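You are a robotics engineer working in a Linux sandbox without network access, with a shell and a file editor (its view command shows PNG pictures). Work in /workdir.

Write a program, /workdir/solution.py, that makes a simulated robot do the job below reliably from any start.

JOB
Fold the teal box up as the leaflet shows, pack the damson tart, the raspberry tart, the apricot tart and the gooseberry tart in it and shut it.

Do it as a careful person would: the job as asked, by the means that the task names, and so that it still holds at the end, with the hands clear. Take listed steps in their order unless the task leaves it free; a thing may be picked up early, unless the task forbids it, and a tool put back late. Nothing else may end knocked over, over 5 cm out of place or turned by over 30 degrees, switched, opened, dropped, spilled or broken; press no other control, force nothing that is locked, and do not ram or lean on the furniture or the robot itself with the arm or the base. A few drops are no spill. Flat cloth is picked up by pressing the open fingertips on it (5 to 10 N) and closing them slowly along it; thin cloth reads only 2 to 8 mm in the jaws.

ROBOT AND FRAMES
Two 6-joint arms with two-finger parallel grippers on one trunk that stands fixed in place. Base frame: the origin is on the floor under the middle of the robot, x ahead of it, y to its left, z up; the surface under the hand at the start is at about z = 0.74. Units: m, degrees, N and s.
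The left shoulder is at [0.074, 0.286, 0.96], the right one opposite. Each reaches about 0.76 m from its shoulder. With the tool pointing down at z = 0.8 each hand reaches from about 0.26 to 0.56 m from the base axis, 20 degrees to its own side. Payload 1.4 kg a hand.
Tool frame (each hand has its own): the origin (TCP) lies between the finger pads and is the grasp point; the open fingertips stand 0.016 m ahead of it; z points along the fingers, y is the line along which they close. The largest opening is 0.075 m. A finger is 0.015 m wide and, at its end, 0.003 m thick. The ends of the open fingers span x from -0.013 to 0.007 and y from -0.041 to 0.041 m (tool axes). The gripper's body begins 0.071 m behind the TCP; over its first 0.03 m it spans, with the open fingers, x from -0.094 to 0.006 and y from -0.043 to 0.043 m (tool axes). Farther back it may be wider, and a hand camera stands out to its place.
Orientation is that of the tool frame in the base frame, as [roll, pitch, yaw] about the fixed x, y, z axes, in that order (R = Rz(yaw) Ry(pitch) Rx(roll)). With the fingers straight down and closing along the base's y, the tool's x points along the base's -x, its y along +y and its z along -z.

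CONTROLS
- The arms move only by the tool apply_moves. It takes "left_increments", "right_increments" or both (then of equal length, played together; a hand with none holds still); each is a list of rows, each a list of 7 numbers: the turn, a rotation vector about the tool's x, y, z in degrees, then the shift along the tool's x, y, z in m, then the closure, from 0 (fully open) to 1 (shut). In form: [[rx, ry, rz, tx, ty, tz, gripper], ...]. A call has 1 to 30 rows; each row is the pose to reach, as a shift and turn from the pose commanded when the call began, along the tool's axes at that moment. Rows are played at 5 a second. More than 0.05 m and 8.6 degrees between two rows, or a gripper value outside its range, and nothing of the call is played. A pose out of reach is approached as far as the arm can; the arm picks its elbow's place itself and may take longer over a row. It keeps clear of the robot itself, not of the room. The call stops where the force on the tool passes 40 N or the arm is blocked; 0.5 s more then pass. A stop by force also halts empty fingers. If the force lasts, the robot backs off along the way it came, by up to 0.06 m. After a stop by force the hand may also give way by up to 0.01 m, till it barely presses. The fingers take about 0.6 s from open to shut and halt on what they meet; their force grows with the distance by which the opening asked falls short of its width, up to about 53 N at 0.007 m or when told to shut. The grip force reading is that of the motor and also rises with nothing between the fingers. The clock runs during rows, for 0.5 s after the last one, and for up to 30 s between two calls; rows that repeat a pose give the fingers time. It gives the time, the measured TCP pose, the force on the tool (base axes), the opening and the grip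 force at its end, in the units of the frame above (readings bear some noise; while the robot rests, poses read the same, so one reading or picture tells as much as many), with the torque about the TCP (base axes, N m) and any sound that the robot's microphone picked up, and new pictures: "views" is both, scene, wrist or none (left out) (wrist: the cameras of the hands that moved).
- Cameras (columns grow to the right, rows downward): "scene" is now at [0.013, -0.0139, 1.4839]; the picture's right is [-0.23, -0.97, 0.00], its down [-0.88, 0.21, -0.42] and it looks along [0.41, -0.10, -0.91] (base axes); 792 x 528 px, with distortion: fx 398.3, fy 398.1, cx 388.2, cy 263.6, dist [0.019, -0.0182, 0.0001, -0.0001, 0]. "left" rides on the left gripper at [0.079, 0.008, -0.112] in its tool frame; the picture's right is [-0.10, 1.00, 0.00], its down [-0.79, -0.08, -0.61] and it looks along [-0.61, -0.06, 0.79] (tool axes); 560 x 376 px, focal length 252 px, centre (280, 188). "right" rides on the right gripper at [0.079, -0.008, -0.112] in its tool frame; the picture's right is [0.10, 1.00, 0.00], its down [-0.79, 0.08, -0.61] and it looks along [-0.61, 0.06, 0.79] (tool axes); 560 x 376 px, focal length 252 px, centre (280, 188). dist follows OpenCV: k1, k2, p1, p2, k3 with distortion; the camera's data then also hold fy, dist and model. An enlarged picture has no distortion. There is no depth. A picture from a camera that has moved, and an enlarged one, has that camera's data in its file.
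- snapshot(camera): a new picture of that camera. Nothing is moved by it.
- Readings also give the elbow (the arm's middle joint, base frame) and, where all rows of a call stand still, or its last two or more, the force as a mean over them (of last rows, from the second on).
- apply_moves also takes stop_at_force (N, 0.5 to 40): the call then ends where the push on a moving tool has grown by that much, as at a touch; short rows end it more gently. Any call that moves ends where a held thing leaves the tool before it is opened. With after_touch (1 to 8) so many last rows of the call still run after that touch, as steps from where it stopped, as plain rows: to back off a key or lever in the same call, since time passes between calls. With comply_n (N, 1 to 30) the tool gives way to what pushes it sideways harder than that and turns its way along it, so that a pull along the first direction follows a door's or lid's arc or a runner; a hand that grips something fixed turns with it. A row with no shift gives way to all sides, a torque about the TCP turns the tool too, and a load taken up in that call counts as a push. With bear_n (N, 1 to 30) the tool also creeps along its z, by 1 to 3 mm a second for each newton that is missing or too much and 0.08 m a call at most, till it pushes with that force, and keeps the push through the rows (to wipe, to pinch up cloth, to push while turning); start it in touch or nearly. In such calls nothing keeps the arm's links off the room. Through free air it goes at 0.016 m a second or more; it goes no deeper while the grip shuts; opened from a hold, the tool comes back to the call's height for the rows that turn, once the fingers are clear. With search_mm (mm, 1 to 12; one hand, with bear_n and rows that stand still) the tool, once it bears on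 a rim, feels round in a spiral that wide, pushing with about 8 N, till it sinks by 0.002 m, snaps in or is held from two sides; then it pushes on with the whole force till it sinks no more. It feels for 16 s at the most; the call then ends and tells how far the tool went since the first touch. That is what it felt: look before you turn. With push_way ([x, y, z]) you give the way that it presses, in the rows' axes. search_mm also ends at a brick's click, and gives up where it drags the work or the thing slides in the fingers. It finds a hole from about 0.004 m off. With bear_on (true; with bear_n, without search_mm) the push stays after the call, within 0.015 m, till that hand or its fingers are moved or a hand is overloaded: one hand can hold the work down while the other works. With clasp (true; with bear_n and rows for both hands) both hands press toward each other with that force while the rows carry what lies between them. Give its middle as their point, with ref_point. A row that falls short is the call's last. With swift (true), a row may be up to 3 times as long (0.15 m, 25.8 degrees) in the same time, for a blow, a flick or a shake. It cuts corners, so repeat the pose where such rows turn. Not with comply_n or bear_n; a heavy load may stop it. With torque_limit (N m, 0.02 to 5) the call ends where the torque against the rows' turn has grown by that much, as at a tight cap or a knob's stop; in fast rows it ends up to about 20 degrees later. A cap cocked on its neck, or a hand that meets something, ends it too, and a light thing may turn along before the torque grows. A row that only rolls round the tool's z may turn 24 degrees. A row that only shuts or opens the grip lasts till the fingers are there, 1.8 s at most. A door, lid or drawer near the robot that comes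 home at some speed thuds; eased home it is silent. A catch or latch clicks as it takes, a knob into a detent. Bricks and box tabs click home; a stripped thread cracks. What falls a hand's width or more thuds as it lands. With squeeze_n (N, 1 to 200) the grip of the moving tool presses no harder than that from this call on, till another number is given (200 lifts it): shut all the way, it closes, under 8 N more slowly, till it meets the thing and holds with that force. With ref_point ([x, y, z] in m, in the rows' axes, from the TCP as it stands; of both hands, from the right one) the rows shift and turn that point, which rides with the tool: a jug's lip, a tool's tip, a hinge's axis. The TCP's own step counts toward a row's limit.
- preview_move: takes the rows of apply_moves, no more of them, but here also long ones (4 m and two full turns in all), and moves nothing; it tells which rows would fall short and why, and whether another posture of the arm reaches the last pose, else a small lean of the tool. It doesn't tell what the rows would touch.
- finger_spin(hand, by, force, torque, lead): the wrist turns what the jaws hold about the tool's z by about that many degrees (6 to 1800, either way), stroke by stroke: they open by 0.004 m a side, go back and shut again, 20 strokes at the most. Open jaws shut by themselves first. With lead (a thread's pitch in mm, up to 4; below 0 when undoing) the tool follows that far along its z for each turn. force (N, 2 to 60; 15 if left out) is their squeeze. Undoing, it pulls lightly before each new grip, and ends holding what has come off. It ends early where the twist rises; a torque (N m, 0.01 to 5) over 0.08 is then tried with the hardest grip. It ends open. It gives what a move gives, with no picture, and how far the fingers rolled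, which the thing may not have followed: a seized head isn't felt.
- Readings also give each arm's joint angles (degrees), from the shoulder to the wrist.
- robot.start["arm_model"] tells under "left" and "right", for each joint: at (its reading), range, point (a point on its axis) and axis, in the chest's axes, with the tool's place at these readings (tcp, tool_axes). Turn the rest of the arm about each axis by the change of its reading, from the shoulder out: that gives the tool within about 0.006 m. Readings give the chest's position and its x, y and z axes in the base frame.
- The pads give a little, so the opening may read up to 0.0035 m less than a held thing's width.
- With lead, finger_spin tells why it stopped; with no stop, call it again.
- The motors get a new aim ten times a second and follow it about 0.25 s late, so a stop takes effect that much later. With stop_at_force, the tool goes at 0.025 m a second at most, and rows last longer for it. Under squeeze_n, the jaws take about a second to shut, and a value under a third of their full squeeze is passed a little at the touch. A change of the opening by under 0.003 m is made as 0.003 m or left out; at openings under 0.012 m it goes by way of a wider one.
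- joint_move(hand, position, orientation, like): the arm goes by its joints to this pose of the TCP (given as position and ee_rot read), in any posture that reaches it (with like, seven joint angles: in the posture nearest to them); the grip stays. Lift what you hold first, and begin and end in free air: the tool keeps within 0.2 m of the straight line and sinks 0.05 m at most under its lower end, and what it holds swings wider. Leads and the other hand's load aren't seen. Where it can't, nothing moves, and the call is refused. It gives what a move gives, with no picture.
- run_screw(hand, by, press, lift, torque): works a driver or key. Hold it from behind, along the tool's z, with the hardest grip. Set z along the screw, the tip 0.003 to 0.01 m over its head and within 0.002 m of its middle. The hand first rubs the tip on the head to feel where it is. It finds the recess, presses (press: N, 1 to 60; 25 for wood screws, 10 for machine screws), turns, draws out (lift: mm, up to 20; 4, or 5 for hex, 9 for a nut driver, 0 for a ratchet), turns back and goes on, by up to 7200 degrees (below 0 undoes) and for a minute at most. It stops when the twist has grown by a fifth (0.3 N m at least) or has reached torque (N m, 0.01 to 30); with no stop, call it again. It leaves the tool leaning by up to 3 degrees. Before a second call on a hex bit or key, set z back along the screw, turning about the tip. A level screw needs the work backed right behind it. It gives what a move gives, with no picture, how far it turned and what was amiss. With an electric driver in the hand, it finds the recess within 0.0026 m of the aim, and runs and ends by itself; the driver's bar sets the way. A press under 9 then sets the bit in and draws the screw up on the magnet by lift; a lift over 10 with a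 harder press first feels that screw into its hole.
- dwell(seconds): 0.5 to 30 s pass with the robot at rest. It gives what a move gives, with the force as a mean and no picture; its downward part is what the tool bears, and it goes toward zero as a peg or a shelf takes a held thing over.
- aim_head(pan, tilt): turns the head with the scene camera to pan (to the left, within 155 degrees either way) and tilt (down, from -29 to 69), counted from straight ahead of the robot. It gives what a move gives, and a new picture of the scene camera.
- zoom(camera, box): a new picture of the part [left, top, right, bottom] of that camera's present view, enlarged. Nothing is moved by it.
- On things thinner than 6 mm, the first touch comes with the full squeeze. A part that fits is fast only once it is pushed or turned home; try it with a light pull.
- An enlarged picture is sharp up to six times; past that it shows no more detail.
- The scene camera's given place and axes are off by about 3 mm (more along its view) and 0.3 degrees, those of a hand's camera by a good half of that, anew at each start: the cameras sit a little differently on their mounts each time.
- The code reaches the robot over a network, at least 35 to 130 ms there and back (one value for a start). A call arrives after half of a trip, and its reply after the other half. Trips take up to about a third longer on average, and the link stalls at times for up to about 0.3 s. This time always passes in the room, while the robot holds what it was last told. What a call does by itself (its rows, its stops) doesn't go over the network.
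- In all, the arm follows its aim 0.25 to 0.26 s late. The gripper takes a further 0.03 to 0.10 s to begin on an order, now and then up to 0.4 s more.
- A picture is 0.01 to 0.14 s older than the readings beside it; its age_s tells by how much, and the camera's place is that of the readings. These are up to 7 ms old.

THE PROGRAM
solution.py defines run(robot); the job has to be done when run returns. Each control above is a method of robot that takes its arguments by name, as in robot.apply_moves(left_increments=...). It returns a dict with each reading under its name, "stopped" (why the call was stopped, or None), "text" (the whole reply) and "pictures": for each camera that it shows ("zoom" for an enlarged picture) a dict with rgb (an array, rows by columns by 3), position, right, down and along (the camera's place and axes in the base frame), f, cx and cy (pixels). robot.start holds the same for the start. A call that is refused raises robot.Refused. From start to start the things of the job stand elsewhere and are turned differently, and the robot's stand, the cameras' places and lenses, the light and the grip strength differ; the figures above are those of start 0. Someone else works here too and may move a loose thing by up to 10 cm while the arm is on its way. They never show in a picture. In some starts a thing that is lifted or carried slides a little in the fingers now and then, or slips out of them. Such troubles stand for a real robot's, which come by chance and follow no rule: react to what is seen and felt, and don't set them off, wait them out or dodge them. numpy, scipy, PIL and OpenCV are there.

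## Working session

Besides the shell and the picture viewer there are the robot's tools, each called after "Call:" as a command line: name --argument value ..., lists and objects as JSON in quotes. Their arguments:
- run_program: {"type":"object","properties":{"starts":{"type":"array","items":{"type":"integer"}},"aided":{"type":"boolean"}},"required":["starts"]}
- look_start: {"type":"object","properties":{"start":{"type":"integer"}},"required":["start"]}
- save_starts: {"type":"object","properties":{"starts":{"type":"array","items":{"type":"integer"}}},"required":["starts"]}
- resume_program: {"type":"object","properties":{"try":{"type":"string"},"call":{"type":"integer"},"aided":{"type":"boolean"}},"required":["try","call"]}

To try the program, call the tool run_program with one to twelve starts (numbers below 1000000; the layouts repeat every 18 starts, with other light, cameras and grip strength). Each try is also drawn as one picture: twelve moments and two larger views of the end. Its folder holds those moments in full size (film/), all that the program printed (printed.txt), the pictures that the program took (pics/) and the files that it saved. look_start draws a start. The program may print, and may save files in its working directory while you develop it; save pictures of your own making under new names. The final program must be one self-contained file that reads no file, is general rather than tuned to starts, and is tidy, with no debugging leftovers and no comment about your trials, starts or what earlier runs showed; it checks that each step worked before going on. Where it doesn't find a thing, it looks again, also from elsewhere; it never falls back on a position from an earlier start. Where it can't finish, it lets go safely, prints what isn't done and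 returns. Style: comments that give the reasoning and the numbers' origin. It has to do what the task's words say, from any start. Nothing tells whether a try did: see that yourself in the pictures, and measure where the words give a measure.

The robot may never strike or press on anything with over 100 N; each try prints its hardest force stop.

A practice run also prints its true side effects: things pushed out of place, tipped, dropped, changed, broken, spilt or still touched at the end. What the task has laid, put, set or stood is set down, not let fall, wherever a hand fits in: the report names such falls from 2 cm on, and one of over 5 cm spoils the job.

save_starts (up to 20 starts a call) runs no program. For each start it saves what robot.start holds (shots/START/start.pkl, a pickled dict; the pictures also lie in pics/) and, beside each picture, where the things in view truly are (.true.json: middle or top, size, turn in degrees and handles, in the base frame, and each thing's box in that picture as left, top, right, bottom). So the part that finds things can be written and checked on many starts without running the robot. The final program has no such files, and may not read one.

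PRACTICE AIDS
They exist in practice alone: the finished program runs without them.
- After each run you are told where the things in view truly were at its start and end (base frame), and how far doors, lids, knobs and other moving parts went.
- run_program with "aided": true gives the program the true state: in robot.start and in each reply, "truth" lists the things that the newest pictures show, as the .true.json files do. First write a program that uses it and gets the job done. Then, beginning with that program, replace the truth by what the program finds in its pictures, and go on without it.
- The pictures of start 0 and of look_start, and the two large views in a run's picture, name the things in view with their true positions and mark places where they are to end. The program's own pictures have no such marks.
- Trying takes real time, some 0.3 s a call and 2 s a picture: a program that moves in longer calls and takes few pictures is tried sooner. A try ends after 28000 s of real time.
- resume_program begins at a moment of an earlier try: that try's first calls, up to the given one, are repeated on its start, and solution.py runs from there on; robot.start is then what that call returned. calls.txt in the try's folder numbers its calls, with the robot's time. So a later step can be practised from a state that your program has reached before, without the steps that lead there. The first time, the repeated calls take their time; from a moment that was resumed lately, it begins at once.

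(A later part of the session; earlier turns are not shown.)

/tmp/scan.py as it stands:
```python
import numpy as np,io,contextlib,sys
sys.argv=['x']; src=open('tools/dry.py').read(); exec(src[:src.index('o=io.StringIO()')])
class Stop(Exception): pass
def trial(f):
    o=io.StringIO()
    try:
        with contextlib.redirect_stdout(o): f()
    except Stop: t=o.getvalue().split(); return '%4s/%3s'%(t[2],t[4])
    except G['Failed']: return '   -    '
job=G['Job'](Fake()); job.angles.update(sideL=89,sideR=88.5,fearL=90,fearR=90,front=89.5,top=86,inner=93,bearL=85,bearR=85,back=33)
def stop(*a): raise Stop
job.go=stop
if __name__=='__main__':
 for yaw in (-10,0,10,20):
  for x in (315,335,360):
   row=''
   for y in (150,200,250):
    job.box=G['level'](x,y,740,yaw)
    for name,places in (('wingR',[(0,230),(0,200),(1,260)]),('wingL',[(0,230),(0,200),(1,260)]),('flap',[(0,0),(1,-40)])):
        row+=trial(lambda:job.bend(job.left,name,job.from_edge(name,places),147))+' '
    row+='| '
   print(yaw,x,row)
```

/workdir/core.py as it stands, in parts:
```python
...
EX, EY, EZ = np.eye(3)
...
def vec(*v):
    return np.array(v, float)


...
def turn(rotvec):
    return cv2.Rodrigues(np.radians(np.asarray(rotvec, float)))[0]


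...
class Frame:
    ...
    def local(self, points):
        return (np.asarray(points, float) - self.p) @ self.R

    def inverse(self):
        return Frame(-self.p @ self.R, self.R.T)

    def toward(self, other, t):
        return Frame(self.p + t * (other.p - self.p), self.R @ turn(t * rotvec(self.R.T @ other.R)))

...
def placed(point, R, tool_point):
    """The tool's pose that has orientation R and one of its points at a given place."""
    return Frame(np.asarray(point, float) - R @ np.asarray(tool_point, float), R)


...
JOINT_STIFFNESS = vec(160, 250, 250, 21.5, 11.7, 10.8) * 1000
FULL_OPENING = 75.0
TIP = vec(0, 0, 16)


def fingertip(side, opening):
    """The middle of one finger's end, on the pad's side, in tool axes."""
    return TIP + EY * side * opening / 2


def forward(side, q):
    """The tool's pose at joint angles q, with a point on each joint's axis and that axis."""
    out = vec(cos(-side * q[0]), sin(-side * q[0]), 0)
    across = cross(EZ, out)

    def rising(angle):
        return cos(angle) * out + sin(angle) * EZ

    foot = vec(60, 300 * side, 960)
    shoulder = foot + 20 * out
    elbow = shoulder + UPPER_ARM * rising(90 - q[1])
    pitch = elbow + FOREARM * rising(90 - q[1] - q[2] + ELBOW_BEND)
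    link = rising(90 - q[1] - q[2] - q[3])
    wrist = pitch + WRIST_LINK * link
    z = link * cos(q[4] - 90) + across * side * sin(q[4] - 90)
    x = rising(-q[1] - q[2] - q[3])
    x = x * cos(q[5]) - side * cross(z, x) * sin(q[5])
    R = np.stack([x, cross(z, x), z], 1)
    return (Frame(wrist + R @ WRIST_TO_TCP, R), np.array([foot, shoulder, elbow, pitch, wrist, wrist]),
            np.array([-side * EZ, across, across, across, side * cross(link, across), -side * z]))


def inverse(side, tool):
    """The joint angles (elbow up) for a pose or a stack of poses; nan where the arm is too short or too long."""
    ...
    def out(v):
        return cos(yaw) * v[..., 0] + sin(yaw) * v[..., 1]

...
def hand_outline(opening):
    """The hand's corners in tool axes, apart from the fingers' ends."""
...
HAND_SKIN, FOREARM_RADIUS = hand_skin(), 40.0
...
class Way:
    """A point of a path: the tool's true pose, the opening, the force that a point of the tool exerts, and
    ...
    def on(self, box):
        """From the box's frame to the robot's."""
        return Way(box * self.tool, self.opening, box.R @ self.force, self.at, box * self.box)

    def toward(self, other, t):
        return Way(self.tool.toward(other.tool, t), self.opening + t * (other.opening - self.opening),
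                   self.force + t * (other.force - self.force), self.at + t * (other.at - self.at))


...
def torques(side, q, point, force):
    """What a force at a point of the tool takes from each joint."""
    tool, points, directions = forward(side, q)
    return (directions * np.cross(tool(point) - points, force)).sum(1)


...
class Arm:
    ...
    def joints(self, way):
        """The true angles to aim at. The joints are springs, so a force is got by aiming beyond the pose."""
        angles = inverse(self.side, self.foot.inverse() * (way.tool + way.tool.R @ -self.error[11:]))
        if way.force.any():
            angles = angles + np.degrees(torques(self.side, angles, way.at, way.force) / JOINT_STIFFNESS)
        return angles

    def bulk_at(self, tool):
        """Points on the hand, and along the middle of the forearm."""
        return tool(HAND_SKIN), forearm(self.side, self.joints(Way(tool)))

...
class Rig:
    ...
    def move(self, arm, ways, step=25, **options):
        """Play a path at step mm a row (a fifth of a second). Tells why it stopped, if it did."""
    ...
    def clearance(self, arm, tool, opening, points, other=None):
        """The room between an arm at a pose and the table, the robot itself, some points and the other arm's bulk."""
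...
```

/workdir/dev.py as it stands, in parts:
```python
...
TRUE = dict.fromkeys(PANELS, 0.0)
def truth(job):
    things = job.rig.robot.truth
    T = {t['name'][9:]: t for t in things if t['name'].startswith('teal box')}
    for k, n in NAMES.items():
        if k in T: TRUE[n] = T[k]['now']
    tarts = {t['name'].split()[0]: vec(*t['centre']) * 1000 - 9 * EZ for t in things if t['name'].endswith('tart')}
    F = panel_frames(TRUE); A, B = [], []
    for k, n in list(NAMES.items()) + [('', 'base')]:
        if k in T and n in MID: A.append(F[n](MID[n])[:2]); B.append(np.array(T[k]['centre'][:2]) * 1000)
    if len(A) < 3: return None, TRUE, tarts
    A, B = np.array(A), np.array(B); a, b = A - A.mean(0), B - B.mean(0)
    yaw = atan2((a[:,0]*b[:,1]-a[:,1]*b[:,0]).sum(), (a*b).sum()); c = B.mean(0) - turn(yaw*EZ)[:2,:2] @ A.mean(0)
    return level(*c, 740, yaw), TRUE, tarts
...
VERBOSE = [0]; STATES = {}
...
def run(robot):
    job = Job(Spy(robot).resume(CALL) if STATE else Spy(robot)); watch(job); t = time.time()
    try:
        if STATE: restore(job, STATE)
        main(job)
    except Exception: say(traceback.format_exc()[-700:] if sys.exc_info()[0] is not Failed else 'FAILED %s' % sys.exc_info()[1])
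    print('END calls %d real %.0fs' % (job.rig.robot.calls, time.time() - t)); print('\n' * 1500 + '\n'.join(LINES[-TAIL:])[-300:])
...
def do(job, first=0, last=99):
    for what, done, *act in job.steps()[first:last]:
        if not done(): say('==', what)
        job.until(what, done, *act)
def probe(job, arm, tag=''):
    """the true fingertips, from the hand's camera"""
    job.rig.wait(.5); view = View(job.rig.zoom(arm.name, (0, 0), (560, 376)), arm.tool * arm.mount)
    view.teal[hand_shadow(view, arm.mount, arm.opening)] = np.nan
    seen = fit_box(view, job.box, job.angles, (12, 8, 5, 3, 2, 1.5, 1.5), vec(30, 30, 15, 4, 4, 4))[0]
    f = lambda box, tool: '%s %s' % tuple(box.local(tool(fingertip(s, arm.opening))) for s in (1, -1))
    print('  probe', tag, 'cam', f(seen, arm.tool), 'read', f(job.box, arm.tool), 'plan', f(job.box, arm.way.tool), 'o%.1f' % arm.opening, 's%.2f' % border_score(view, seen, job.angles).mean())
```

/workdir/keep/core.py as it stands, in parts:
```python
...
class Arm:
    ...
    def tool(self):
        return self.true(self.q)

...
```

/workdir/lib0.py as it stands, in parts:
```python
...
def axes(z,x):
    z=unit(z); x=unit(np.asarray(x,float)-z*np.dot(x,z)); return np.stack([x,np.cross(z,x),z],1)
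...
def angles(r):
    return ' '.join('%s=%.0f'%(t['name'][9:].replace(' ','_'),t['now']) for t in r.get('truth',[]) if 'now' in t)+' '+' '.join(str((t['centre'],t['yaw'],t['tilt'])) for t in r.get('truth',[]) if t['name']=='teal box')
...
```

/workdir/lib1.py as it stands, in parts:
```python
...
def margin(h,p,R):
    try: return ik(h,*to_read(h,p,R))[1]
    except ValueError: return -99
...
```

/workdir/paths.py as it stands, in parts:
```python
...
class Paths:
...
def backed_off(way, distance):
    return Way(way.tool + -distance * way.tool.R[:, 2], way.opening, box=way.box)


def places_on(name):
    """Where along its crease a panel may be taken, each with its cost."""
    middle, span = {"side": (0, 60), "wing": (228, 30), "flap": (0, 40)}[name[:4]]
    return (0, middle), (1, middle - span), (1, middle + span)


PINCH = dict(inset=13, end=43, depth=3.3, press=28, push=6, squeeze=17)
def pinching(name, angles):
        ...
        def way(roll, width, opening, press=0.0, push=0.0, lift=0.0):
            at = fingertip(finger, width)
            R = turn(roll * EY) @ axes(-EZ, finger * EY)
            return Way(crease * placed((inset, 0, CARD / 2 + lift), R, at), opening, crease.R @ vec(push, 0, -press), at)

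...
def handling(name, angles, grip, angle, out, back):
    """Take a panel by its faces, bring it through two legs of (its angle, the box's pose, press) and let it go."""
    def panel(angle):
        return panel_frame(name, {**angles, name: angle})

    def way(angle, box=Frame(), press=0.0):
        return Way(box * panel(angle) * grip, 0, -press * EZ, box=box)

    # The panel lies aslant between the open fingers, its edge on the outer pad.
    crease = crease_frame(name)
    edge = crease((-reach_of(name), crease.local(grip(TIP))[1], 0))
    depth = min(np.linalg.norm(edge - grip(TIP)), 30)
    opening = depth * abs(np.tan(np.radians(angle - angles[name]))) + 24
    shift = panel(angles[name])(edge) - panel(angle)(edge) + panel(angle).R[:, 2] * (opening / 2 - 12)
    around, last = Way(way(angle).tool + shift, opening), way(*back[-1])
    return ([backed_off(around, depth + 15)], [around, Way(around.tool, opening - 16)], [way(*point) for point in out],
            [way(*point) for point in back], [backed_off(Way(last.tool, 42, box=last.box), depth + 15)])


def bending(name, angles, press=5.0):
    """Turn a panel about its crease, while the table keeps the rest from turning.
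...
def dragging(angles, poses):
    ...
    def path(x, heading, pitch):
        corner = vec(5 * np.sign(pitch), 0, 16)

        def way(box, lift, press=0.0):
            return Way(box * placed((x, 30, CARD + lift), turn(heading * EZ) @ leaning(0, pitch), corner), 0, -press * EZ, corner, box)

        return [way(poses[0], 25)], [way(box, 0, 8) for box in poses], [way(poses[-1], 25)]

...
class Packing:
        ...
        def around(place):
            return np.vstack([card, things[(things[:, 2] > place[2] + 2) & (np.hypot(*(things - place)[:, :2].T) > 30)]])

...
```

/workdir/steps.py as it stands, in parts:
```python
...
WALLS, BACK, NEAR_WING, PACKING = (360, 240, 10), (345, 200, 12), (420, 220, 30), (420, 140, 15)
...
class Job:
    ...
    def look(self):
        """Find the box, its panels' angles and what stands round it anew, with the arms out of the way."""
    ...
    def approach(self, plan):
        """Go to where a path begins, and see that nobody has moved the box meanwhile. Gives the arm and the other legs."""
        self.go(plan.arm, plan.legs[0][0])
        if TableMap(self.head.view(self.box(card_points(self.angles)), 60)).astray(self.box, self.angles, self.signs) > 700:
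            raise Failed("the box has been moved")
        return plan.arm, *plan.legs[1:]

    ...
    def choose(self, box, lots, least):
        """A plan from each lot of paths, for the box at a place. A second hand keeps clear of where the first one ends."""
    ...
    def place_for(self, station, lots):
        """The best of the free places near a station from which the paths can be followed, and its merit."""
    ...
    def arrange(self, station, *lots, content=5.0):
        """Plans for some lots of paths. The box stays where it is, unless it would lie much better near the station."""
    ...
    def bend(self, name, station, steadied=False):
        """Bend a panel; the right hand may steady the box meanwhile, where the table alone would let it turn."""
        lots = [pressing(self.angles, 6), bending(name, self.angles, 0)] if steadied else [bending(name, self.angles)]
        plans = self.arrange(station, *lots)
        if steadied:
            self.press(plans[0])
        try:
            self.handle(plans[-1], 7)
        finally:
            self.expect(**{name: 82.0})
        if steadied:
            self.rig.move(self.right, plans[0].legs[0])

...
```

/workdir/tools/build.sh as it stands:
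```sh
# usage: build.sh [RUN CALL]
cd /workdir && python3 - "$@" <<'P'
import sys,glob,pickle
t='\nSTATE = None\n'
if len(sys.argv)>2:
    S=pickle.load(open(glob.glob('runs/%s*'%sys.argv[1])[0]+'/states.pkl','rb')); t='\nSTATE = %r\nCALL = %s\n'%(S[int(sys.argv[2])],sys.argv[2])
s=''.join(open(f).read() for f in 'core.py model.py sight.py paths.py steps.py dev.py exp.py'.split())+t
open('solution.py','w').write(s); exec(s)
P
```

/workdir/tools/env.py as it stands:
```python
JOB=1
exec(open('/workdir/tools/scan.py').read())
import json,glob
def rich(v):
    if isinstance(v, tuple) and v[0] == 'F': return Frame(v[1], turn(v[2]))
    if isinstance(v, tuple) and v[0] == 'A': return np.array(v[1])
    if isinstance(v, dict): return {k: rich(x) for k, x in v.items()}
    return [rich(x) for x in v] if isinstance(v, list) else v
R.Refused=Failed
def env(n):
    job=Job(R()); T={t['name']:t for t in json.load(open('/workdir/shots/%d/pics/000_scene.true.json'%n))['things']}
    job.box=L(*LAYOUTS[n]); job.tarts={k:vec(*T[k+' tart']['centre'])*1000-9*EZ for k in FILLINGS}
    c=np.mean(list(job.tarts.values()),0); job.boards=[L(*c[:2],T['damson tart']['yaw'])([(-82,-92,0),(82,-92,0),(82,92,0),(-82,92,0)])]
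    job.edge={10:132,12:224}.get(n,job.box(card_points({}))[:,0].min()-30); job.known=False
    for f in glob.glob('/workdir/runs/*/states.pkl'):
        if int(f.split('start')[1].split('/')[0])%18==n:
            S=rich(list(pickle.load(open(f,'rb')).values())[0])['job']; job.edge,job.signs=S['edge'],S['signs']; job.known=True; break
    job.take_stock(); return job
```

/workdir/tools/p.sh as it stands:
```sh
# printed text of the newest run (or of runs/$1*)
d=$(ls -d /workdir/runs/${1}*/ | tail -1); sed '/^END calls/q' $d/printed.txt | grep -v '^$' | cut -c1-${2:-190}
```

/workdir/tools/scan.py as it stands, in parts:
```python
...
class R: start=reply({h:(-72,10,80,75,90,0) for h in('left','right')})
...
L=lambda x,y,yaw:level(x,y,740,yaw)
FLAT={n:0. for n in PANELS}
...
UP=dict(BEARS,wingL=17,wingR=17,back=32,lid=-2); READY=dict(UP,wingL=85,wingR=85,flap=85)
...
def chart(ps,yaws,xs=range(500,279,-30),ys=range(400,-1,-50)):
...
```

View /workdir/runs/060_start25/film.png

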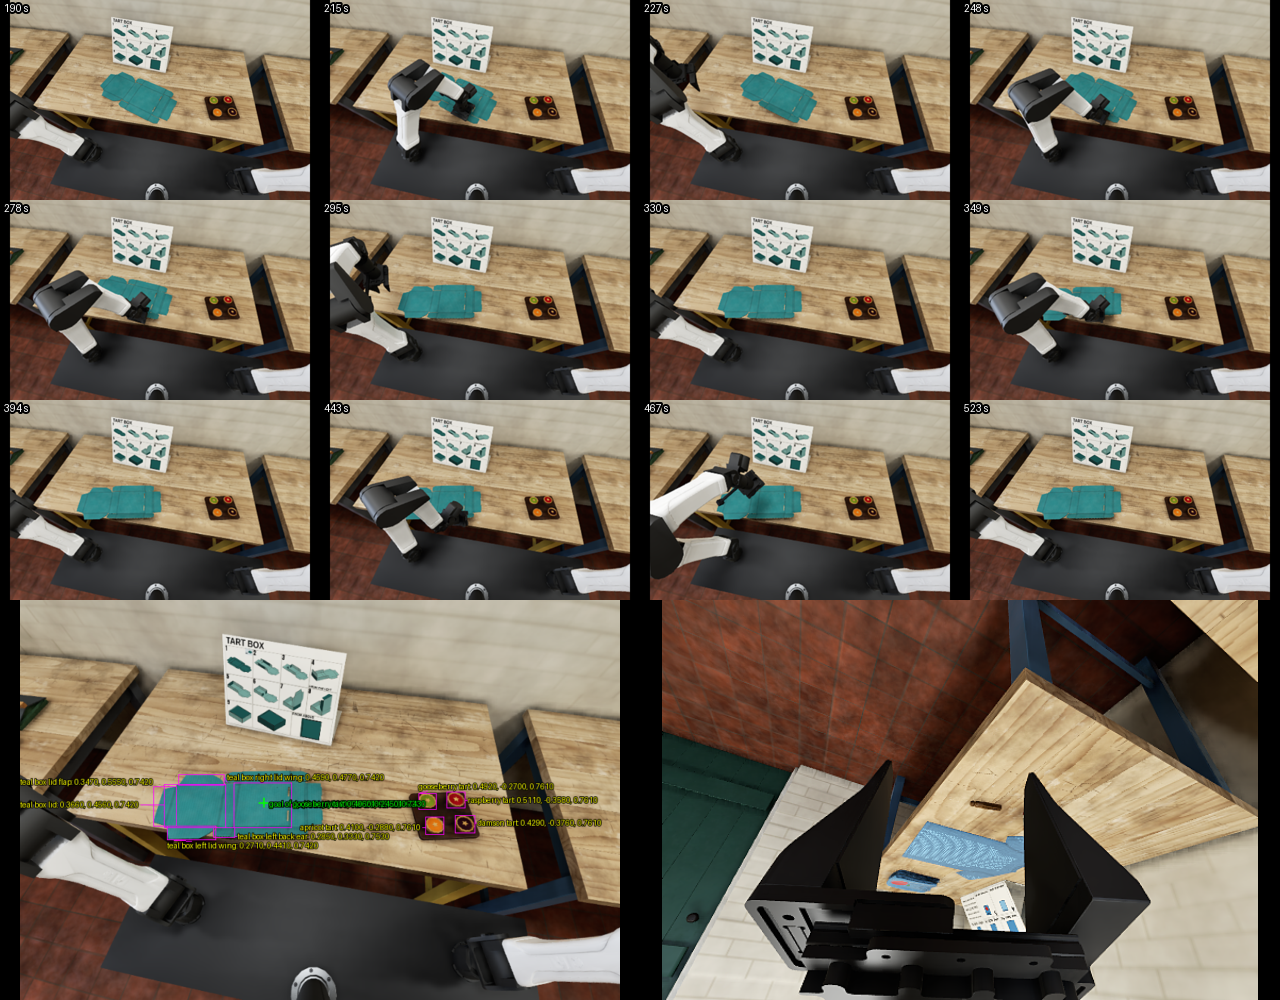

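```bash
cd /workdir && cat tools/scan.py | head -50; cat > /tmp/t1.py <<'E'
exec(open('/workdir/tools/env.py').read())
job=env(7); job.box=L(400,244,11); job.angles['sideL']=29.
import time,cProfile,pstats
t=time.time(); lot=bending('sideL',job.angles); print(time.time()-t,len(lot.paths))
p=job.choose(job.box,[lot],1)[0]
for w in p.legs[1]:
    print([job.box.local(w.tool(vec(x,s*(w.opening/2+2.2),16))).round(1) for x in (-5.5,6) for s in (1,-1)], w.opening)
cProfile.run('print(job.place_for(WALLS,[lot]))','/tmp/prof'); pstats.Stats('/tmp/prof').sort_stats('cumtime').print_stats(14)
E
python3 /tmp/t1.py | cut -c1-170
```

```text
import sys,time,pickle,os,numpy as np
exec(''.join(open('/workdir/'+f).read() for f in ('core.py','model.py','sight.py','paths.py')+(('steps.py',) if 'JOB' in globals() else ())))
np.set_printoptions(precision=1,suppress=True,linewidth=200)
def reply(qs):
    d={'clock':0,'stopped':None,'text':'','truth':[]}
    for h,q in qs.items():
        T=forward(1 if h=='left' else -1,np.array(q,float))[0]
        d.update({h+'_position':(T.p/1000).tolist(),h+'_ee_rot':Rotation.from_matrix(T.R).as_euler('xyz',degrees=True),h+'_opening':.075,h+'_force':[0,0,0],h+'_gripper_force':0,h+'_joint angles':np.insert(q,2,0)})
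    return d
class R: start=reply({h:(-72,10,80,75,90,0) for h in('left','right')})
rig=Rig(R()); NONE=np.zeros((0,3))
L=lambda x,y,yaw:level(x,y,740,yaw)
FLAT={n:0. for n in PANELS}
SIDES=dict(FLAT,sideL=79,sideR=79); EARS=dict(SIDES,fearL=80,fearR=80)
TRAY=dict(FLAT,sideL=89,sideR=89,fearL=90,fearR=90,front=90,top=82,inner=97); BEARS=dict(TRAY,bearR=85,bearL=88)
UP=dict(BEARS,wingL=17,wingR=17,back=32,lid=-2); READY=dict(UP,wingL=85,wingR=85,flap=85)
LAYOUTS=[(368,126,37),(476,154,-13),(435,58,6),(518,296,-12),(325,297,14),(426,81,-25),(347,221,-36),(488,114,-16),(388,35,-2),(341,189,35),(314,326,19),(344,268,-15),(434,338,-5),(408,82,13),(468,136,-23),(328,156,-5),(350,87,52),(463,248,17)]
def show(b): return '  .  ' if b is None else '%s%4.1f'%(b.arm.name[0],b.merit)
def chart(ps,yaws,xs=range(500,279,-30),ys=range(400,-1,-50)):
    print('     '+' | '.join(('yaw %d'%a).ljust(3*len(ys)) for a in yaws))
    for x in xs:
        row=[]
        for a in yaws:
            c=''
            for y in ys:
                bs=[]
                for p in ps:
                    bs.append(p.best(rig,L(x,y,a),NONE,1,bs[-1].arm.bulk_at(bs[-1].legs[-1][-1].tool) if bs and bs[-1].arm.name not in p.hands else None))
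                    if bs[-1] is None: break
                c+='  .' if bs[-1] is None else '%s%2d'%('r' if bs[-1].arm.name=='right' and len(ps[-1].hands)>1 else ' ',min(b.merit for b in bs))
            row.append(c)
        print(x,' '+' | '.join(row))
0.13493132591247559 48
[array([-129.4,   65.5,   -0.4]), array([-85.1,  65.5,  15.8]), array([-129.4,   54. ,   -0.4]), array([-85.1,  54. ,  15.8])] 42.707231552298396
[array([-121.9,   65.5,    2.4]), array([-92.6,  65.5,  13. ]), array([-121.9,   54. ,    2.4]), array([-92.6,  54. ,  13. ])] 26.707231552298396
(<__main__.Frame object at 0x7facb1b59df0>, 5.916666666666666)
Sun Jan  3 06:24:28 2027    /tmp/prof

         91811 function calls (91783 primitive calls) in 0.157 seconds

   Ordered by: cumulative time
   List reduced from 139 to 14 due to restriction <14>

   ncalls  tottime  percall  cumtime  percall filename:lineno(function)
        1    0.000    0.000    0.157    0.157 {built-in method builtins.exec}
        1    0.000    0.000    0.157    0.157 <string>:1(<module>)
        1    0.000    0.000    0.157    0.157 <string>:1523(place_for)
        5    0.000    0.000    0.152    0.030 <string>:1507(choose)
        5    0.002    0.000    0.151    0.030 <string>:981(best)
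      542    0.003    0.000    0.070    0.000 <string>:288(joints)
       99    0.002    0.000    0.059    0.001 <string>:375(clearance)
      542    0.022    0.000    0.053    0.000 <string>:141(inverse)
      339    0.004    0.000    0.053    0.000 <string>:306(margin)
      104    0.000    0.000    0.025    0.000 <string>:295(bulk_at)
      203    0.001    0.000    0.024    0.000 <string>:191(forearm)
      297    0.008    0.000    0.019    0.000 <string>:162(hand_gap)
      243    0.007    0.000    0.018    0.000 <string>:119(forward)
     2168    0.005    0.000    0.010    0.000 <string>:146(out)
```

```bash
cd /workdir && sed -n '238,253p' runs/060_start25/calls.txt | cut -c1-200; sed -i "s/'\\\\n' \* 1500/'\\\\n' * 3000/" dev.py; cat > exp.py <<'E'
def main(job):
    job.look(); VERBOSE[0]=1
    plan,=job.choose(job.box,[bending('sideL',job.angles)],1)
    arm,around,*_=job.approach(plan)
    print('q',arm.q,'err',arm.error)
    for t in (0,.3,.5,.7,.8,.9):
        w=plan.legs[0][0].toward(around[0],t)
        stop=job.rig.move(arm,[w,w],step=4)
        print(arm.q, arm.joints(w)-arm.error[:6], job.box.local(arm.tool(hand_outline(arm.opening))).min(0))
        probe(job,arm)
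        if stop: break
    job.rig.robot.snapshot(camera='scene')
E
sh tools/build.sh 060 253
```

```text
238 490.2 s apply_moves
239 491.0 s joint_move
240 491.1 s zoom
241 491.3 s zoom
242 499.4 s apply_moves
243 504.6 s apply_moves
244 504.6 s zoom
245 506.4 s apply_moves
246 507.6 s apply_moves
247 508.9 s apply_moves
248 510.5 s apply_moves
249 517.4 s apply_moves
250 522.1 s apply_moves
251 522.9 s joint_move
252 523.0 s zoom
253 523.1 s zoom
```

Call:
resume_program --try "060_start25" --call 253 --aided true

```text
start 25: the program ran to its end; ended at 555 s after 28 calls; force stops 7, the hardest at 88 N; side effects: none; picture: runs/061_start25/film.png
truly, at the start (base frame, m): teal box middle [0.488, 0.114, 0.741], turned -16.0 degrees; damson tart middle [0.429, -0.376, 0.761], turned 12.0 degrees; teal box inside top [0.489, 0.116, 0.743], turned -16.0 degrees; raspberry tart middle [0.511, -0.358, 0.761], turned 35.0 degrees; apricot tart middle [0.41, -0.288, 0.761], turned 58.0 degrees; gooseberry tart middle [0.492, -0.27, 0.761], turned 81.0 degrees; teal box left front ear middle [0.356, 0.035, 0.741], turned to -0.0 degrees (shut 90.0, open 0.0); teal box left side middle [0.387, 0.143, 0.741], turned to 0.0 degrees (shut 90.0, open 0.0); teal box wall top middle [0.45, -0.019, 0.741], turned to -0.0 degrees (shut 90.0, open 0.0); teal box front wall middle [0.458, 0.008, 0.741], turned to -0.0 degrees (shut 90.0, open 0.0); teal box inner wall middle [0.443, -0.045, 0.741], turned to 0.0 degrees (shut 90.0, open 0.0); teal box left back ear middle [0.417, 0.249, 0.741], turned to 0.0 degrees (shut 90.0, open 0.0); teal box right front ear middle [0.559, -0.023, 0.741], turned to -0.0 degrees (shut 90.0, open 0.0); teal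 box back wall middle [0.518, 0.221, 0.741], turned to -0.0 degrees (shut 90.0, open 0.0); teal box right side middle [0.59, 0.085, 0.741], turned to 0.0 degrees (shut 90.0, open 0.0); cooling board middle [0.46, -0.323, 0.746], turned 12.0 degrees
truly, at the end (base frame, m): teal box middle [0.41, 0.253, 0.742], turned 11.0 degrees; damson tart middle [0.429, -0.376, 0.761], turned 12.0 degrees; teal box inside top [0.409, 0.255, 0.743], turned 11.0 degrees; raspberry tart middle [0.511, -0.358, 0.761], turned 35.0 degrees; apricot tart middle [0.41, -0.288, 0.761], turned 58.0 degrees; gooseberry tart middle [0.492, -0.27, 0.761], turned 81.0 degrees; teal box left side middle [0.307, 0.233, 0.75], turned to 20.7 degrees (shut 90.0, open 0.0); teal box left front ear middle [0.329, 0.123, 0.75], turned to -0.0 degrees (shut 90.0, open 0.0); teal box front wall middle [0.431, 0.144, 0.742], turned to 0.1 degrees (shut 90.0, open 0.0); teal box wall top middle [0.436, 0.117, 0.742], turned to -0.0 degrees (shut 90.0, open 0.0); teal box inner wall middle [0.441, 0.091, 0.742], turned to -0.0 degrees (shut 90.0, open 0.0); teal box back wall middle [0.388, 0.362, 0.742], turned to -0.0 degrees (shut 90.0, open 0.0); teal box right side middle [0.513, 0.273, 0.742], turned to 1.4 degrees (shut 90.0, open 0.0); teal box right front ear middle [0.535, 0.163, 0.742], turned to 0.1 degrees (shut 90.0, open 0.0); teal box left lid wing middle [0.274, 0.45, 0.742], turned to 0.0 degrees (shut 90.0, open 0.0); teal box right back ear middle [0.492, 0.381, 0.742], turned to 0.0 degrees (shut 90.0, open 0.0)
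truly, parts that move: teal box left front ear turns from 90 (shut) to 0 (open) degrees: -0 at the start, -0.1 to 0.1 on the way, -0 at the end; teal box left side turns from 90 (shut) to 0 (open) degrees: 0 at the start, 0 to 44.3 on the way, 20.7 at the end; teal box wall top turns from 90 (shut) to 0 (open) degrees: -0 at the start, -0 to -0 on the way, -0 at the end; teal box front wall turns from 90 (shut) to 0 (open) degrees: -0 at the start, -0 to 1.9 on the way, 0.1 at the end; teal box inner wall turns from 90 (shut) to 0 (open) degrees: 0 at the start, 0 to 0 on the way, -0 at the end; teal box left back ear turns from 90 (shut) to 0 (open) degrees: 0 at the start, 0 to 0.1 on the way, 0 at the end; teal box right front ear turns from 90 (shut) to 0 (open) degrees: -0 at the start, -0.1 to 0.1 on the way, 0.1 at the end; teal box back wall turns from 90 (shut) to 0 (open) degrees: -0 at the start, -0.1 to 0.4 on the way, -0 at the end
































































































































































































































































































































































































































































































































































































































































































































































































































































































































































































































































































































































































































































































































































































































































































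



























































































































































































































































































































































































































































































































































































































































































































































































































































#259 t527 s0.96 box 404 253 11 err -6.9 0.7 0.0 sideL=21(0)
   STOP apply_moves: stopped in row 2 (left hand): the force on the tool passed its limit at 47 N (the readings are from after the stop); the commanded pose is now the mea
```

```bash
cd /workdir && sh tools/p.sh
```

```text
#259 t527 s0.96 box 404 253 11 err -6.9 0.7 0.0 sideL=21(0)
q [ 33.6   1.6 167.8 -25.6  88.4 -53.5] err [ 0.3  0.  -0.2 -0.5  1.5  2.4 -9.7  0.7 -0.4 -0.  -0.8  1.3  0.3  0.8]
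    main:l at [-125.8  -46.    32.4] e [-0.1  0.9 -0.2] F [ 0. -1.  2.] o39.6 g0 sideR=1 sideL=21 
[ 33.6   1.6 167.8 -25.6  88.4 -53.5] [ 33.8   2.  167.7 -25.2  88.5 -53.3] [-276.4 -104.4   40. ]
  probe  cam [-108.   -47.3   42.1] [-143.   -47.2   23.6] read [-108.3  -46.    41.6] [-143.3  -46.    23.1] plan [-108.3  -46.9   41.8] [-143.3  -46.9   23.3] o39.6 s0.88
    main:l at [-122.2  -49.6   24.4] e [-0.4  1.3 -0.7] F [-2.  1.  2.] o39.6 g0  
[ 33.6   6.1 166.9 -29.   88.3 -53.5] [ 33.8   6.4 167.  -28.8  88.5 -53.3] [-272.3 -108.3   32.2]
  probe  cam [-104.4  -50.8   34. ] [-139.5  -50.7   15.5] read [-104.7  -49.6   33.6] [-139.8  -49.5   15.2] plan [-104.3  -50.8   34.4] [-139.3  -50.8   15.8] o39.6 s0.90
    main:l at [-120.   -52.3   19.9] e [-0.8  1.2 -0.3] F [-2.  1.  1.] o39.6 g0  
[ 33.7   8.7 166.4 -31.2  88.5 -53.4] [ 33.8   9.2 166.4 -31.   88.5 -53.3] [-270.3 -110.9   27.6]
  probe  cam [-101.9  -53.3   29.4] [-136.9  -53.2   11. ] read [-102.5  -52.3   29.1] [-137.5  -52.2   10.6] plan [-101.7  -53.5   29.5] [-136.7  -53.5   10.9] o39.6 s0.90
    main:l at [-117.4  -55.2   14.7] e [-0.8  0.8 -0.5] F [-1.  0.  2.] o39.6 g0  
[ 33.8  11.5 165.7 -33.3  88.5 -53.3] [ 33.8  11.9 165.7 -33.   88.5 -53.3] [-267.7 -113.9   22.5]
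  probe  cam [-99.3 -55.8  24.5] [-134.3  -55.7    6.1] read [-99.8 -55.3  24. ] [-134.9  -55.2    5.5] plan [-99.1 -56.1  24.5] [-134.   -56.1    5.9] o39.6 s0.90
    main:l at [-115.6  -56.7   12.8] e [-0.4  0.7  0.1] F [-4.  3.  9.] o39.6 g0  
[ 33.7  12.6 165.3 -33.9  88.5 -53.4] [ 33.8  13.2 165.3 -34.   88.5 -53.3] [-265.9 -115.4   20.6]
  probe  cam [-97.9 -57.   22.9] [-133.   -56.9    4.4] read [-98.1 -56.7  22.1] [-133.1  -56.7    3.6] plan [-97.8 -57.4  22. ] [-132.7  -57.4    3.4] o39.6 s0.91
   STOP apply_moves: stopped in row 2 (left hand): the force on the tool passed its limit at 47 N (the readings are from after the stop); the commanded pose is now the mea
    main:l at [-115.3  -56.2   12.7] e [0. 0. 0.] F [-7.  2. 12.] o39.6 g0  
[ 34.   12.8 165.4 -34.3  89.1 -53.4] [ 33.8  14.5 165.  -34.9  88.5 -53.3] [-266.8 -115.5   20.3]
  probe  cam [-98.2 -57.1  23.5] [-133.1  -56.9    4.8] read [-98.4 -56.2  23.1] [-133.3  -56.1    4.4] plan [-97.9 -56.2  22. ] [-132.8  -56.1    3.3] o39.6 s0.91
END calls 281 real 25s
```

```bash
cd /workdir && cat > /tmp/t1.py <<'E'
exec(open('/workdir/tools/env.py').read())
def stiff(q,at=TIP):
    J=np.stack([torques(1,q,at,e) for e in np.eye(3)]); C=J@np.diag(1/JOINT_STIFFNESS)@J.T
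    return 1/C[2,2], np.linalg.inv(C)[2,2], np.linalg.eigvalsh(np.linalg.inv(C))
print(stiff(vec(33.8,13.2,165.3,-34,88.5,-53.3),fingertip(-1,40)))
for x in (230,260,300,350,420,500):
  for lean in (-30,0,30):
    t=placed((x,250,740),turn(lean*EY)@axes(-EZ,EY),TIP); q=inverse(1,t); print(x,lean,q,stiff(q))
E
python3 /tmp/t1.py | cut -c1-170; grep -h "stopped in row" runs/061*/printed.txt | cut -c1-300
```

```text
(np.float64(0.9897760838029894), np.float64(11.807682316613159), array([ 0.2,  0.3, 14.9]))
230 -30 [ 50.   11.7 176.7 -28.8 112.5 -44.1] (np.float64(1.026666912381543), np.float64(16.89281234050898), array([ 0.3,  0.3, 24.1]))
230 0 [ 28.9  11.9 153.5  14.6  90.  -61.1] (np.float64(3.5683427958062115), np.float64(6.17054616477626), array([0.2, 0.3, 6.4]))
230 30 [ 19.8  35.9 124.7  48.   80.3 -72.7] (np.float64(0.9893727416998145), np.float64(2.1129864777774956), array([0.3, 0.3, 2.5]))
260 -30 [ 40.8  14.  172.9 -30.5 109.1 -53.2] (np.float64(0.9627845438250222), np.float64(11.909051933488913), array([ 0.2,  0.3, 17. ]))
260 0 [ 25.2  16.  147.2  16.7  90.  -64.8] (np.float64(3.007528630706628), np.float64(4.881602609821692), array([0.2, 0.3, 5.1]))
260 30 [ 17.9  39.7 116.7  52.4  81.2 -74.4] (np.float64(0.9474416696542093), np.float64(1.8210267313746678), array([0.3, 0.3, 2.1]))
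300 -30 [ 32.3  17.  166.2 -29.2 105.5 -61.3] (np.float64(0.8742707153064854), np.float64(8.282683079388681), array([ 0.2,  0.3, 11.8]))
300 0 [ 21.4  21.5 138.3  20.2  90.  -68.6] (np.float64(2.413107424077246), np.float64(3.6343207874345342), array([0.2, 0.3, 3.8]))
300 30 [ 15.8  45.1 105.3  58.6  82.2 -76.2] (np.float64(0.886883900256294), np.float64(1.5139991867351559), array([0.3, 0.3, 1.8]))
350 -30 [ 25.3  21.3 156.4 -25.3 102.3 -67.7] (np.float64(0.7712071113851895), np.float64(5.660725490416546), array([0.2, 0.3, 8.1]))
350 0 [ 18.   28.4 126.2  25.3  90.  -72. ] (np.float64(1.8608319979177148), np.float64(2.6053966466425216), array([0.2, 0.3, 2.7]))
350 30 [ 13.9  53.   89.1  67.2  83.1 -77.9] (np.float64(0.8073387326481358), np.float64(1.226397174244548), array([0.3, 0.3, 1.4]))
420 -30 [ 19.3  28.3 141.1 -17.9  99.5 -73.2] (np.float64(0.6469225972293371), np.float64(3.54733061564818), array([0.2, 0.3, 5.2]))
420 0 [ 14.6  38.8 107.2  34.   90.  -75.4] (np.float64(1.334882995538022), np.float64(1.740677292821915), array([0.2, 0.3, 1.8]))
420 30 [ 11.8  67.8  58.6  83.   84.1 -79.8] (np.float64(0.6970228864247229), np.float64(0.9469093139268454), array([0.3, 0.3, 1.1]))
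500 -30 [ 15.1  37.5 121.3  -8.   97.5 -76.9] (np.float64(0.5310869218245884), np.float64(2.2281261698523434), array([0.2, 0.2, 3.4]))
500 0 [ 12.1  52.7  80.4  46.9  90.  -77.9] (np.float64(0.9543197207144409), np.float64(1.1777914364185402), array([0.2, 0.2, 1.3]))
   STOP apply_moves: stopped in row 2 (left hand): the force on the tool passed its limit at 47 N (the readings are from after the stop); the commanded pose is now the mea
   STOP apply_moves: stopped in row 2 (left hand): the force on the tool passed its limit at 47 N (the readings are from after the stop); the commanded pose is now the meaTraceback (most recent call last):
  File "/tmp/t1.py", line 8, in <module>
    t=placed((x,250,740),turn(lean*EY)@axes(-EZ,EY),TIP); q=inverse(1,t); print(x,lean,q,stiff(q))
                                                                                         ~~~~~^^^
  File "/tmp/t1.py", line 4, in stiff
    return 1/C[2,2], np.linalg.inv(C)[2,2], np.linalg.eigvalsh(np.linalg.inv(C))
                                            ~~~~~~~~~~~~~~~~~~^^^^^^^^^^^^^^^^^^
    w = gufunc(a, signature=signature)
    raise LinAlgError("Eigenvalues did not converge")
numpy.linalg.LinAlgError: Eigenvalues did not converge
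```

```bash
cd /workdir && python3 - <<'E'
import re
def sub(f,a,b,n=1):
    s=open(f).read(); assert s.count(a)>=1,(f,a); open(f,'w').write(s.replace(a,b) if n==0 else s.replace(a,b,n))
open('tools/sub.py','w').write('''def sub(f,a,b,n=1):
    s=open(f).read(); assert s.count(a)>=1 and (n==0 or s.count(a)==1),(f,a,s.count(a)); open(f,'w').write(s.replace(a,b))
''')
sub('core.py','TIP = vec(0, 0, 16)\n','TIP = vec(0, 0, 17.5)  # the fingers touch 1.5 mm ahead of where they are seen to end\n')
sub('core.py','''def forward(side, q):''','''def lowest_corner(pitch):
    """Where the shut fingers touch a level face, with the hand leaning to its camera's side by pitch."""
    return TIP + 5 * np.sign(pitch) * EX


def forward(side, q):''')
sub('paths.py','corner = vec(5 * np.sign(pitch), 0, 16)','corner = lowest_corner(pitch)',0)
sub('paths.py','''def places_on(name):''','''def over_table(way):
    """Backed off until the fingers' corners are 2 mm over the table, on which a leaning finger would jam."""
    corners = way.tool([TIP + (x, side * (way.opening / 2 + 2.2), 0) for x in (-6, 6) for side in (1, -1)])
    return backed_off(way, max(2 - corners[:, 2].min(), 0) / max(-way.tool.R[2, 2], 0.3))


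def places_on(name):''')
sub('paths.py','''    return ([backed_off(around, depth + 15)], [around, Way(around.tool, opening - 16)], [way(*point) for point in out],
            [way(*point) for point in back], [backed_off(Way(last.tool, 42, box=last.box), depth + 15)])''',
'''    return ([backed_off(around, depth + 15)], [over_table(Way(around.tool, opening - less)) for less in (0, 18)],
            [way(*point) for point in out], [way(*point) for point in back],
            [backed_off(Way(last.tool, 42, box=last.box), depth + 15)])''')
sub('paths.py',"press=28","press=29")
E
cat > /tmp/t1.py <<'E'
exec(open('/workdir/tools/env.py').read())
job=env(7); job.box=L(400,244,11); job.angles['sideL']=19.
import time,cProfile,pstats
t=time.time(); lot=bending('sideL',job.angles); print(time.time()-t,len(lot.paths))
cProfile.run('r=job.place_for(WALLS,[lot])','/tmp/prof'); pstats.Stats('/tmp/prof').sort_stats('cumtime').print_stats(8); print(r[0].p,r[0].yaw,r[1])
chart([lot],(-20,0,20))
chart([bending('sideR',dict(FLAT,sideL=80,sideR=16))],(-20,0,20))
E
python3 /tmp/t1.py | cut -c1-170
```

```text
0.08601832389831543 36
Sun Jan  3 06:29:42 2027    /tmp/prof

         337857 function calls (337829 primitive calls) in 0.508 seconds

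   Ordered by: cumulative time
   List reduced from 147 to 8 due to restriction <8>

   ncalls  tottime  percall  cumtime  percall filename:lineno(function)
        1    0.000    0.000    0.508    0.508 {built-in method builtins.exec}
        1    0.000    0.000    0.508    0.508 <string>:1(<module>)
        1    0.001    0.001    0.508    0.508 <string>:1535(place_for)
       37    0.000    0.000    0.486    0.013 <string>:1519(choose)
       37    0.007    0.000    0.485    0.013 <string>:986(best)
     2339    0.011    0.000    0.239    0.000 <string>:293(joints)
     1666    0.016    0.000    0.197    0.000 <string>:311(margin)
     2339    0.080    0.000    0.194    0.000 <string>:146(inverse)


[380. 240. 740.] 10.0 3.666666666666666
     yaw -20                     | yaw 0                       | yaw 20                     
500    .  .  .  .  .  .  .  .  . |   .  .  .  .  .  .  .  .  . |   .  .  .  .  .  . -1  0  0
470    0  .  .  .  .  .  .  .  . |   .  .  .  .  .  .  .  .  . |   .  .  .  .  0  3  5  5  4
440    5  2  .  .  .  .  .  .  . |   .  .  .  .  .  .  .  .  . |   .  .  .  2  5  5  5  5  5
410    4  4  3  0  .  .  .  .  . |  -1  .  .  . -1  0  0 -1 -2 |   .  0  3  4  4  4  4  4  4
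380    0  0  0  0  0  .  .  .  . |   3  2  3  2  3  2  1  1  1 |   0  0  0  0  0  0  0  0  0
350    .  .  .  .  .  .  .  .  . |   .  .  .  .  .  .  .  .  . |   .  .  .  .  .  .  .  .  .
320    .  .  .  .  .  .  .  .  . |   .  .  .  .  .  .  .  .  . |   .  .  .  .  .  .  .  .  .
290    .  .  .  .  .  .  .  .  . |   .  .  .  .  .  .  .  .  . |   .  .  .  .  .  .  .  .  .
     yaw -20                     | yaw 0                       | yaw 20                     
500    .  .  .  .  .  .  .  .  . |   .  .  .  .  .  .  .  .  . |   .  .  .  .  .  .  .  .  .
470    .  .  .  .  .  .  .  .  . |   .  .  .  .  .  .  .  .  . |   .  .  .  .  .  .  .  .  .
440    .  .  .  .  .  .  .  .  . |   .  .  .  .  .  .  .  .  . |   .  .  .  .  .  .  .  .  .
410    3  .  .  .  .  .  .  .  . |   .  .  .  .  .  .  .  .  . |   .  .  .  .  3  3  3  3  3
380    5  4  1  .  .  .  .  .  . |   .  .  .  .  .  .  .  .  . |   .  .  1  4  5  4  4  4  4
350    5  5  6  4  .  .  .  .  . |   4  4  3  4  4  4  4  3 -1 |   .  4  6  5  5  5  5  5  5
320    6  6  6  6  6  2  .  .  . |   6  6  6  6  6  5  5  4  3 |   6  6  6  6  6  6  6  5  5
290    7  7  6  5  5  6  4  1  . |   6  5  5  5  6  6  5  5  3 |   5  5  6  7  7  6  6  6  4
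```

```bash
cd /workdir && cat >> tools/env.py <<'E'
def why(lot,box,job=None,n=6):
    rg=job.rig if job else rig; things=job.things if job else NONE; out=[]
    for cost,tools,legs in lot.paths:
      for arm in (rg.left,rg.right):
        if arm.name not in lot.hands: continue
        W=[w.on(box) for w in sum(legs,[])]; m=[float(arm.margin(w)) for w in W]; i=int(np.argmin(m))
        if m[i]<-80: out.append((-90,cost,arm.name,'reach',i)); continue
        c=[rg.clearance(arm,w.tool,w.opening,things) for w in W]; f=[cdist(arm.bulk_at(w.tool)[1],w.box(lot.card)).min()-FOREARM_RADIUS for w in W]
        out.append((round(min(m[i],min(c),min(f)),1),round(cost,1),arm.name,'joint',round(m[i],1),i,arm.joints(W[i]).round(),'clear',round(min(c),1),int(np.argmin(c)),'fore',round(min(f),1)))
    for o in sorted(out,key=lambda o:-o[0])[:n]: print(*o)
E
cat > /tmp/t1.py <<'E'
exec(open('/workdir/tools/env.py').read())
why(bending('sideL',dict(FLAT,sideL=19)),L(450,250,0))
print()
why(bending('wingL',dict(UP,wingR=85)),L(420,220,30))
print()
why(bending('wingR',UP),L(345,200,12))
E
python3 /tmp/t1.py | cut -c1-170
```

```text
-8.6 6.1 left joint -8.6 10 [  9.  75.  47.  97.  60. -83.] clear 2.8 0 fore 110.2
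-9.0 6.7 left joint -9.0 10 [  9.  76.  47.  97.  60. -83.] clear 22.5 0 fore 111.0
-9.3 7.3 left joint -9.3 10 [  9.  76.  46.  97.  60. -83.] clear 25.5 1 fore 111.6
-10.1 5.1 left joint -10.1 10 [  2.  75.  49.  98.  65. -90.] clear 6.8 0 fore 110.3
-10.1 3.0 left joint -10.1 10 [ 1. 75. 50. 98. 90. 91.] clear 7.5 0 fore 108.8
-10.4 4.0 left joint -10.4 10 [  4.  75.  49.  98.  86. -88.] clear 7.9 0 fore 108.8

2.6 4.8 left joint 2.6 14 [-20.  66.  84.  85.  81. -85.] clear 6.0 8 fore 24.5
1.6 10.0 left joint 4.2 14 [-33.  65.  88.  84.  58. -92.] clear 1.6 0 fore 20.2
1.5 8.1 left joint 3.3 14 [-25.  66.  85.  85.  67. -88.] clear 1.5 7 fore 27.9
-0.8 6.8 left joint 2.6 14 [-30.  66.  85.  85.  70. -91.] clear -0.8 8 fore 28.1
-1.8 4.1 left joint 2.6 14 [-20.  66.  84.  85.  81. -85.] clear -1.8 0 fore 24.5
-2.3 6.8 left joint 3.3 14 [-25.  66.  85.  85.  67. -88.] clear -2.3 0 fore 27.9

-6.2 9.3 left joint 4.2 0 [-24.  44.  70.  84. 102.  88.] clear -6.2 14 fore 57.2
-9.2 8.7 left joint -9.2 0 [-24.  55.  53.  97. 102.  93.] clear -6.2 14 fore 57.2
-14.9 4.8 left joint -12.4 0 [ -8.  62.  52. 100. 114. 109.] clear -14.9 14 fore 55.9
-14.9 5.4 left joint -2.1 14 [-40.  53. 167. -90.  68.  72.] clear -14.9 14 fore 55.9
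-17.0 4.8 left joint -12.0 0 [ -5.  64.  51. 100. 112. -68.] clear -17.0 14 fore 55.8
-17.0 5.4 left joint -9.8 14 [ -31.   57.  169.  -98.   74. -100.] clear -17.0 14 fore 55.8
```

```bash
cd /workdir && python3 - <<'E'
exec(open('tools/sub.py').read())
sub('steps.py','''        plans = self.arrange(station, *lots)
        if steadied:''','''        plans = self.arrange(station, *lots, content=5 if self.angles["sideL"] > 60 else -3)
        if steadied:''')
sub('dev.py',"""        if k in T: TRUE[n] = T[k]['now']""","""        TRUE[n] = T[k]['now'] if k in T else job.angles[n]""")
E
cat > exp.py <<'E'
def main(job):
    job.look(); do(job,0,7)
E
sh tools/build.sh 059 133
```

```text
(no output)
```

Call:
resume_program --try "059_start25" --call 133 --aided true

```text
start 25: the program ran to its end; ended at 829 s after 259 calls; force stops 1, the hardest at 51 N; side effects: none; picture: runs/062_start25/film.png
truly, at the start (base frame, m): teal box middle [0.488, 0.114, 0.741], turned -16.0 degrees; damson tart middle [0.429, -0.376, 0.761], turned 12.0 degrees; teal box inside top [0.489, 0.116, 0.743], turned -16.0 degrees; raspberry tart middle [0.511, -0.358, 0.761], turned 35.0 degrees; apricot tart middle [0.41, -0.288, 0.761], turned 58.0 degrees; gooseberry tart middle [0.492, -0.27, 0.761], turned 81.0 degrees; teal box left front ear middle [0.356, 0.035, 0.741], turned to -0.0 degrees (shut 90.0, open 0.0); teal box left side middle [0.387, 0.143, 0.741], turned to 0.0 degrees (shut 90.0, open 0.0); teal box wall top middle [0.45, -0.019, 0.741], turned to -0.0 degrees (shut 90.0, open 0.0); teal box front wall middle [0.458, 0.008, 0.741], turned to -0.0 degrees (shut 90.0, open 0.0); teal box inner wall middle [0.443, -0.045, 0.741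], turned to 0.0 degrees (shut 90.0, open 0.0); teal box left back ear middle [0.417, 0.249, 0.741], turned to 0.0 degrees (shut 90.0, open 0.0); teal box right front ear middle [0.559, -0.023, 0.741], turned to -0.0 degrees (shut 90.0, open 0.0); teal box back wall middle [0.518, 0.221, 0.741], turned to -0.0 degrees (shut 90.0, open 0.0); teal box right side middle [0.59, 0.085, 0.741], turned to 0.0 degrees (shut 90.0, open 0.0); cooling board middle [0.46, -0.323, 0.746], turned 12.0 degrees
truly, at the end (base frame, m): teal box middle [0.377, 0.272, 0.742], turned 6.0 degrees; damson tart middle [0.429, -0.376, 0.761], turned 12.0 degrees; teal box inside top [0.377, 0.274, 0.743], turned 6.0 degrees; raspberry tart middle [0.511, -0.358, 0.761], turned 35.0 degrees; apricot tart middle [0.41, -0.288, 0.761], turned 58.0 degrees; gooseberry tart middle [0.492, -0.27, 0.761], turned 81.0 degrees; teal box left lid wing middle [0.259, 0.48, 0.742], turned to 0.2 degrees (shut 90.0, open 0.0); teal box lid flap middle [0.344, 0.587, 0.742], turned to 0.0 degrees (shut 90.0, open 0.0); teal box lid middle [0.355, 0.487, 0.741], turned to 0.0 degrees (shut 90.0, open 0.0); teal box left back ear middle [0.28, 0.373, 0.765], turned to -0.8 degrees (shut 90.0, open 0.0); teal box back wall middle [0.366, 0.382, 0.741], turned to -0.0 degrees (shut 90.0, open 0.0); teal box right lid wing middle [0.449, 0.5, 0.742], turned to 0.2 degrees (shut 90.0, open 0.0)
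truly, parts that move: teal box left front ear turns from 90 (shut) to 0 (open) degrees: -0 at the start, -1.2 to 147.2 on the way, 83.8 at the end; teal box left side turns from 90 (shut) to 0 (open) degrees: 0 at the start, 0 to 134.9 on the way, 79.4 at the end; teal box wall top turns from 90 (shut) to 0 (open) degrees: -0 at the start, -0 to 97.8 on the way, 51.1 at the end; teal box front wall turns from 90 (shut) to 0 (open) degrees: -0 at the start, -0 to 91 on the way, 40.1 at the end; teal box inner wall turns from 90 (shut) to 0 (open) degrees: 0 at the start, 0 to 95.6 on the way, 42.3 at the end; teal box left back ear turns from 90 (shut) to 0 (open) degrees: 0 at the start, -0.8 to 0 on the way, -0.8 at the end; teal box right front ear turns from 90 (shut) to 0 (open) degrees: -0 at the start, -1.3 to 145.1 on the way, 85.6 at the end; teal box back wall turns from 90 (shut) to 0 (open) degrees: -0 at the start, -0.2 to 2.5 on the way, -0 at the end











































































































































































































































































































































































































































































































































































































































































































































































































































































































































































































































































































































































































































































































































































































































































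





















































































































































































































































































































































































































































































































































































































































































































































































































































































































































































































#392 t829 s0.70 box 372 273 6 err -5.7 0.9 0.2 boards 2 signs 1
FAILED rolling the front wall over
```

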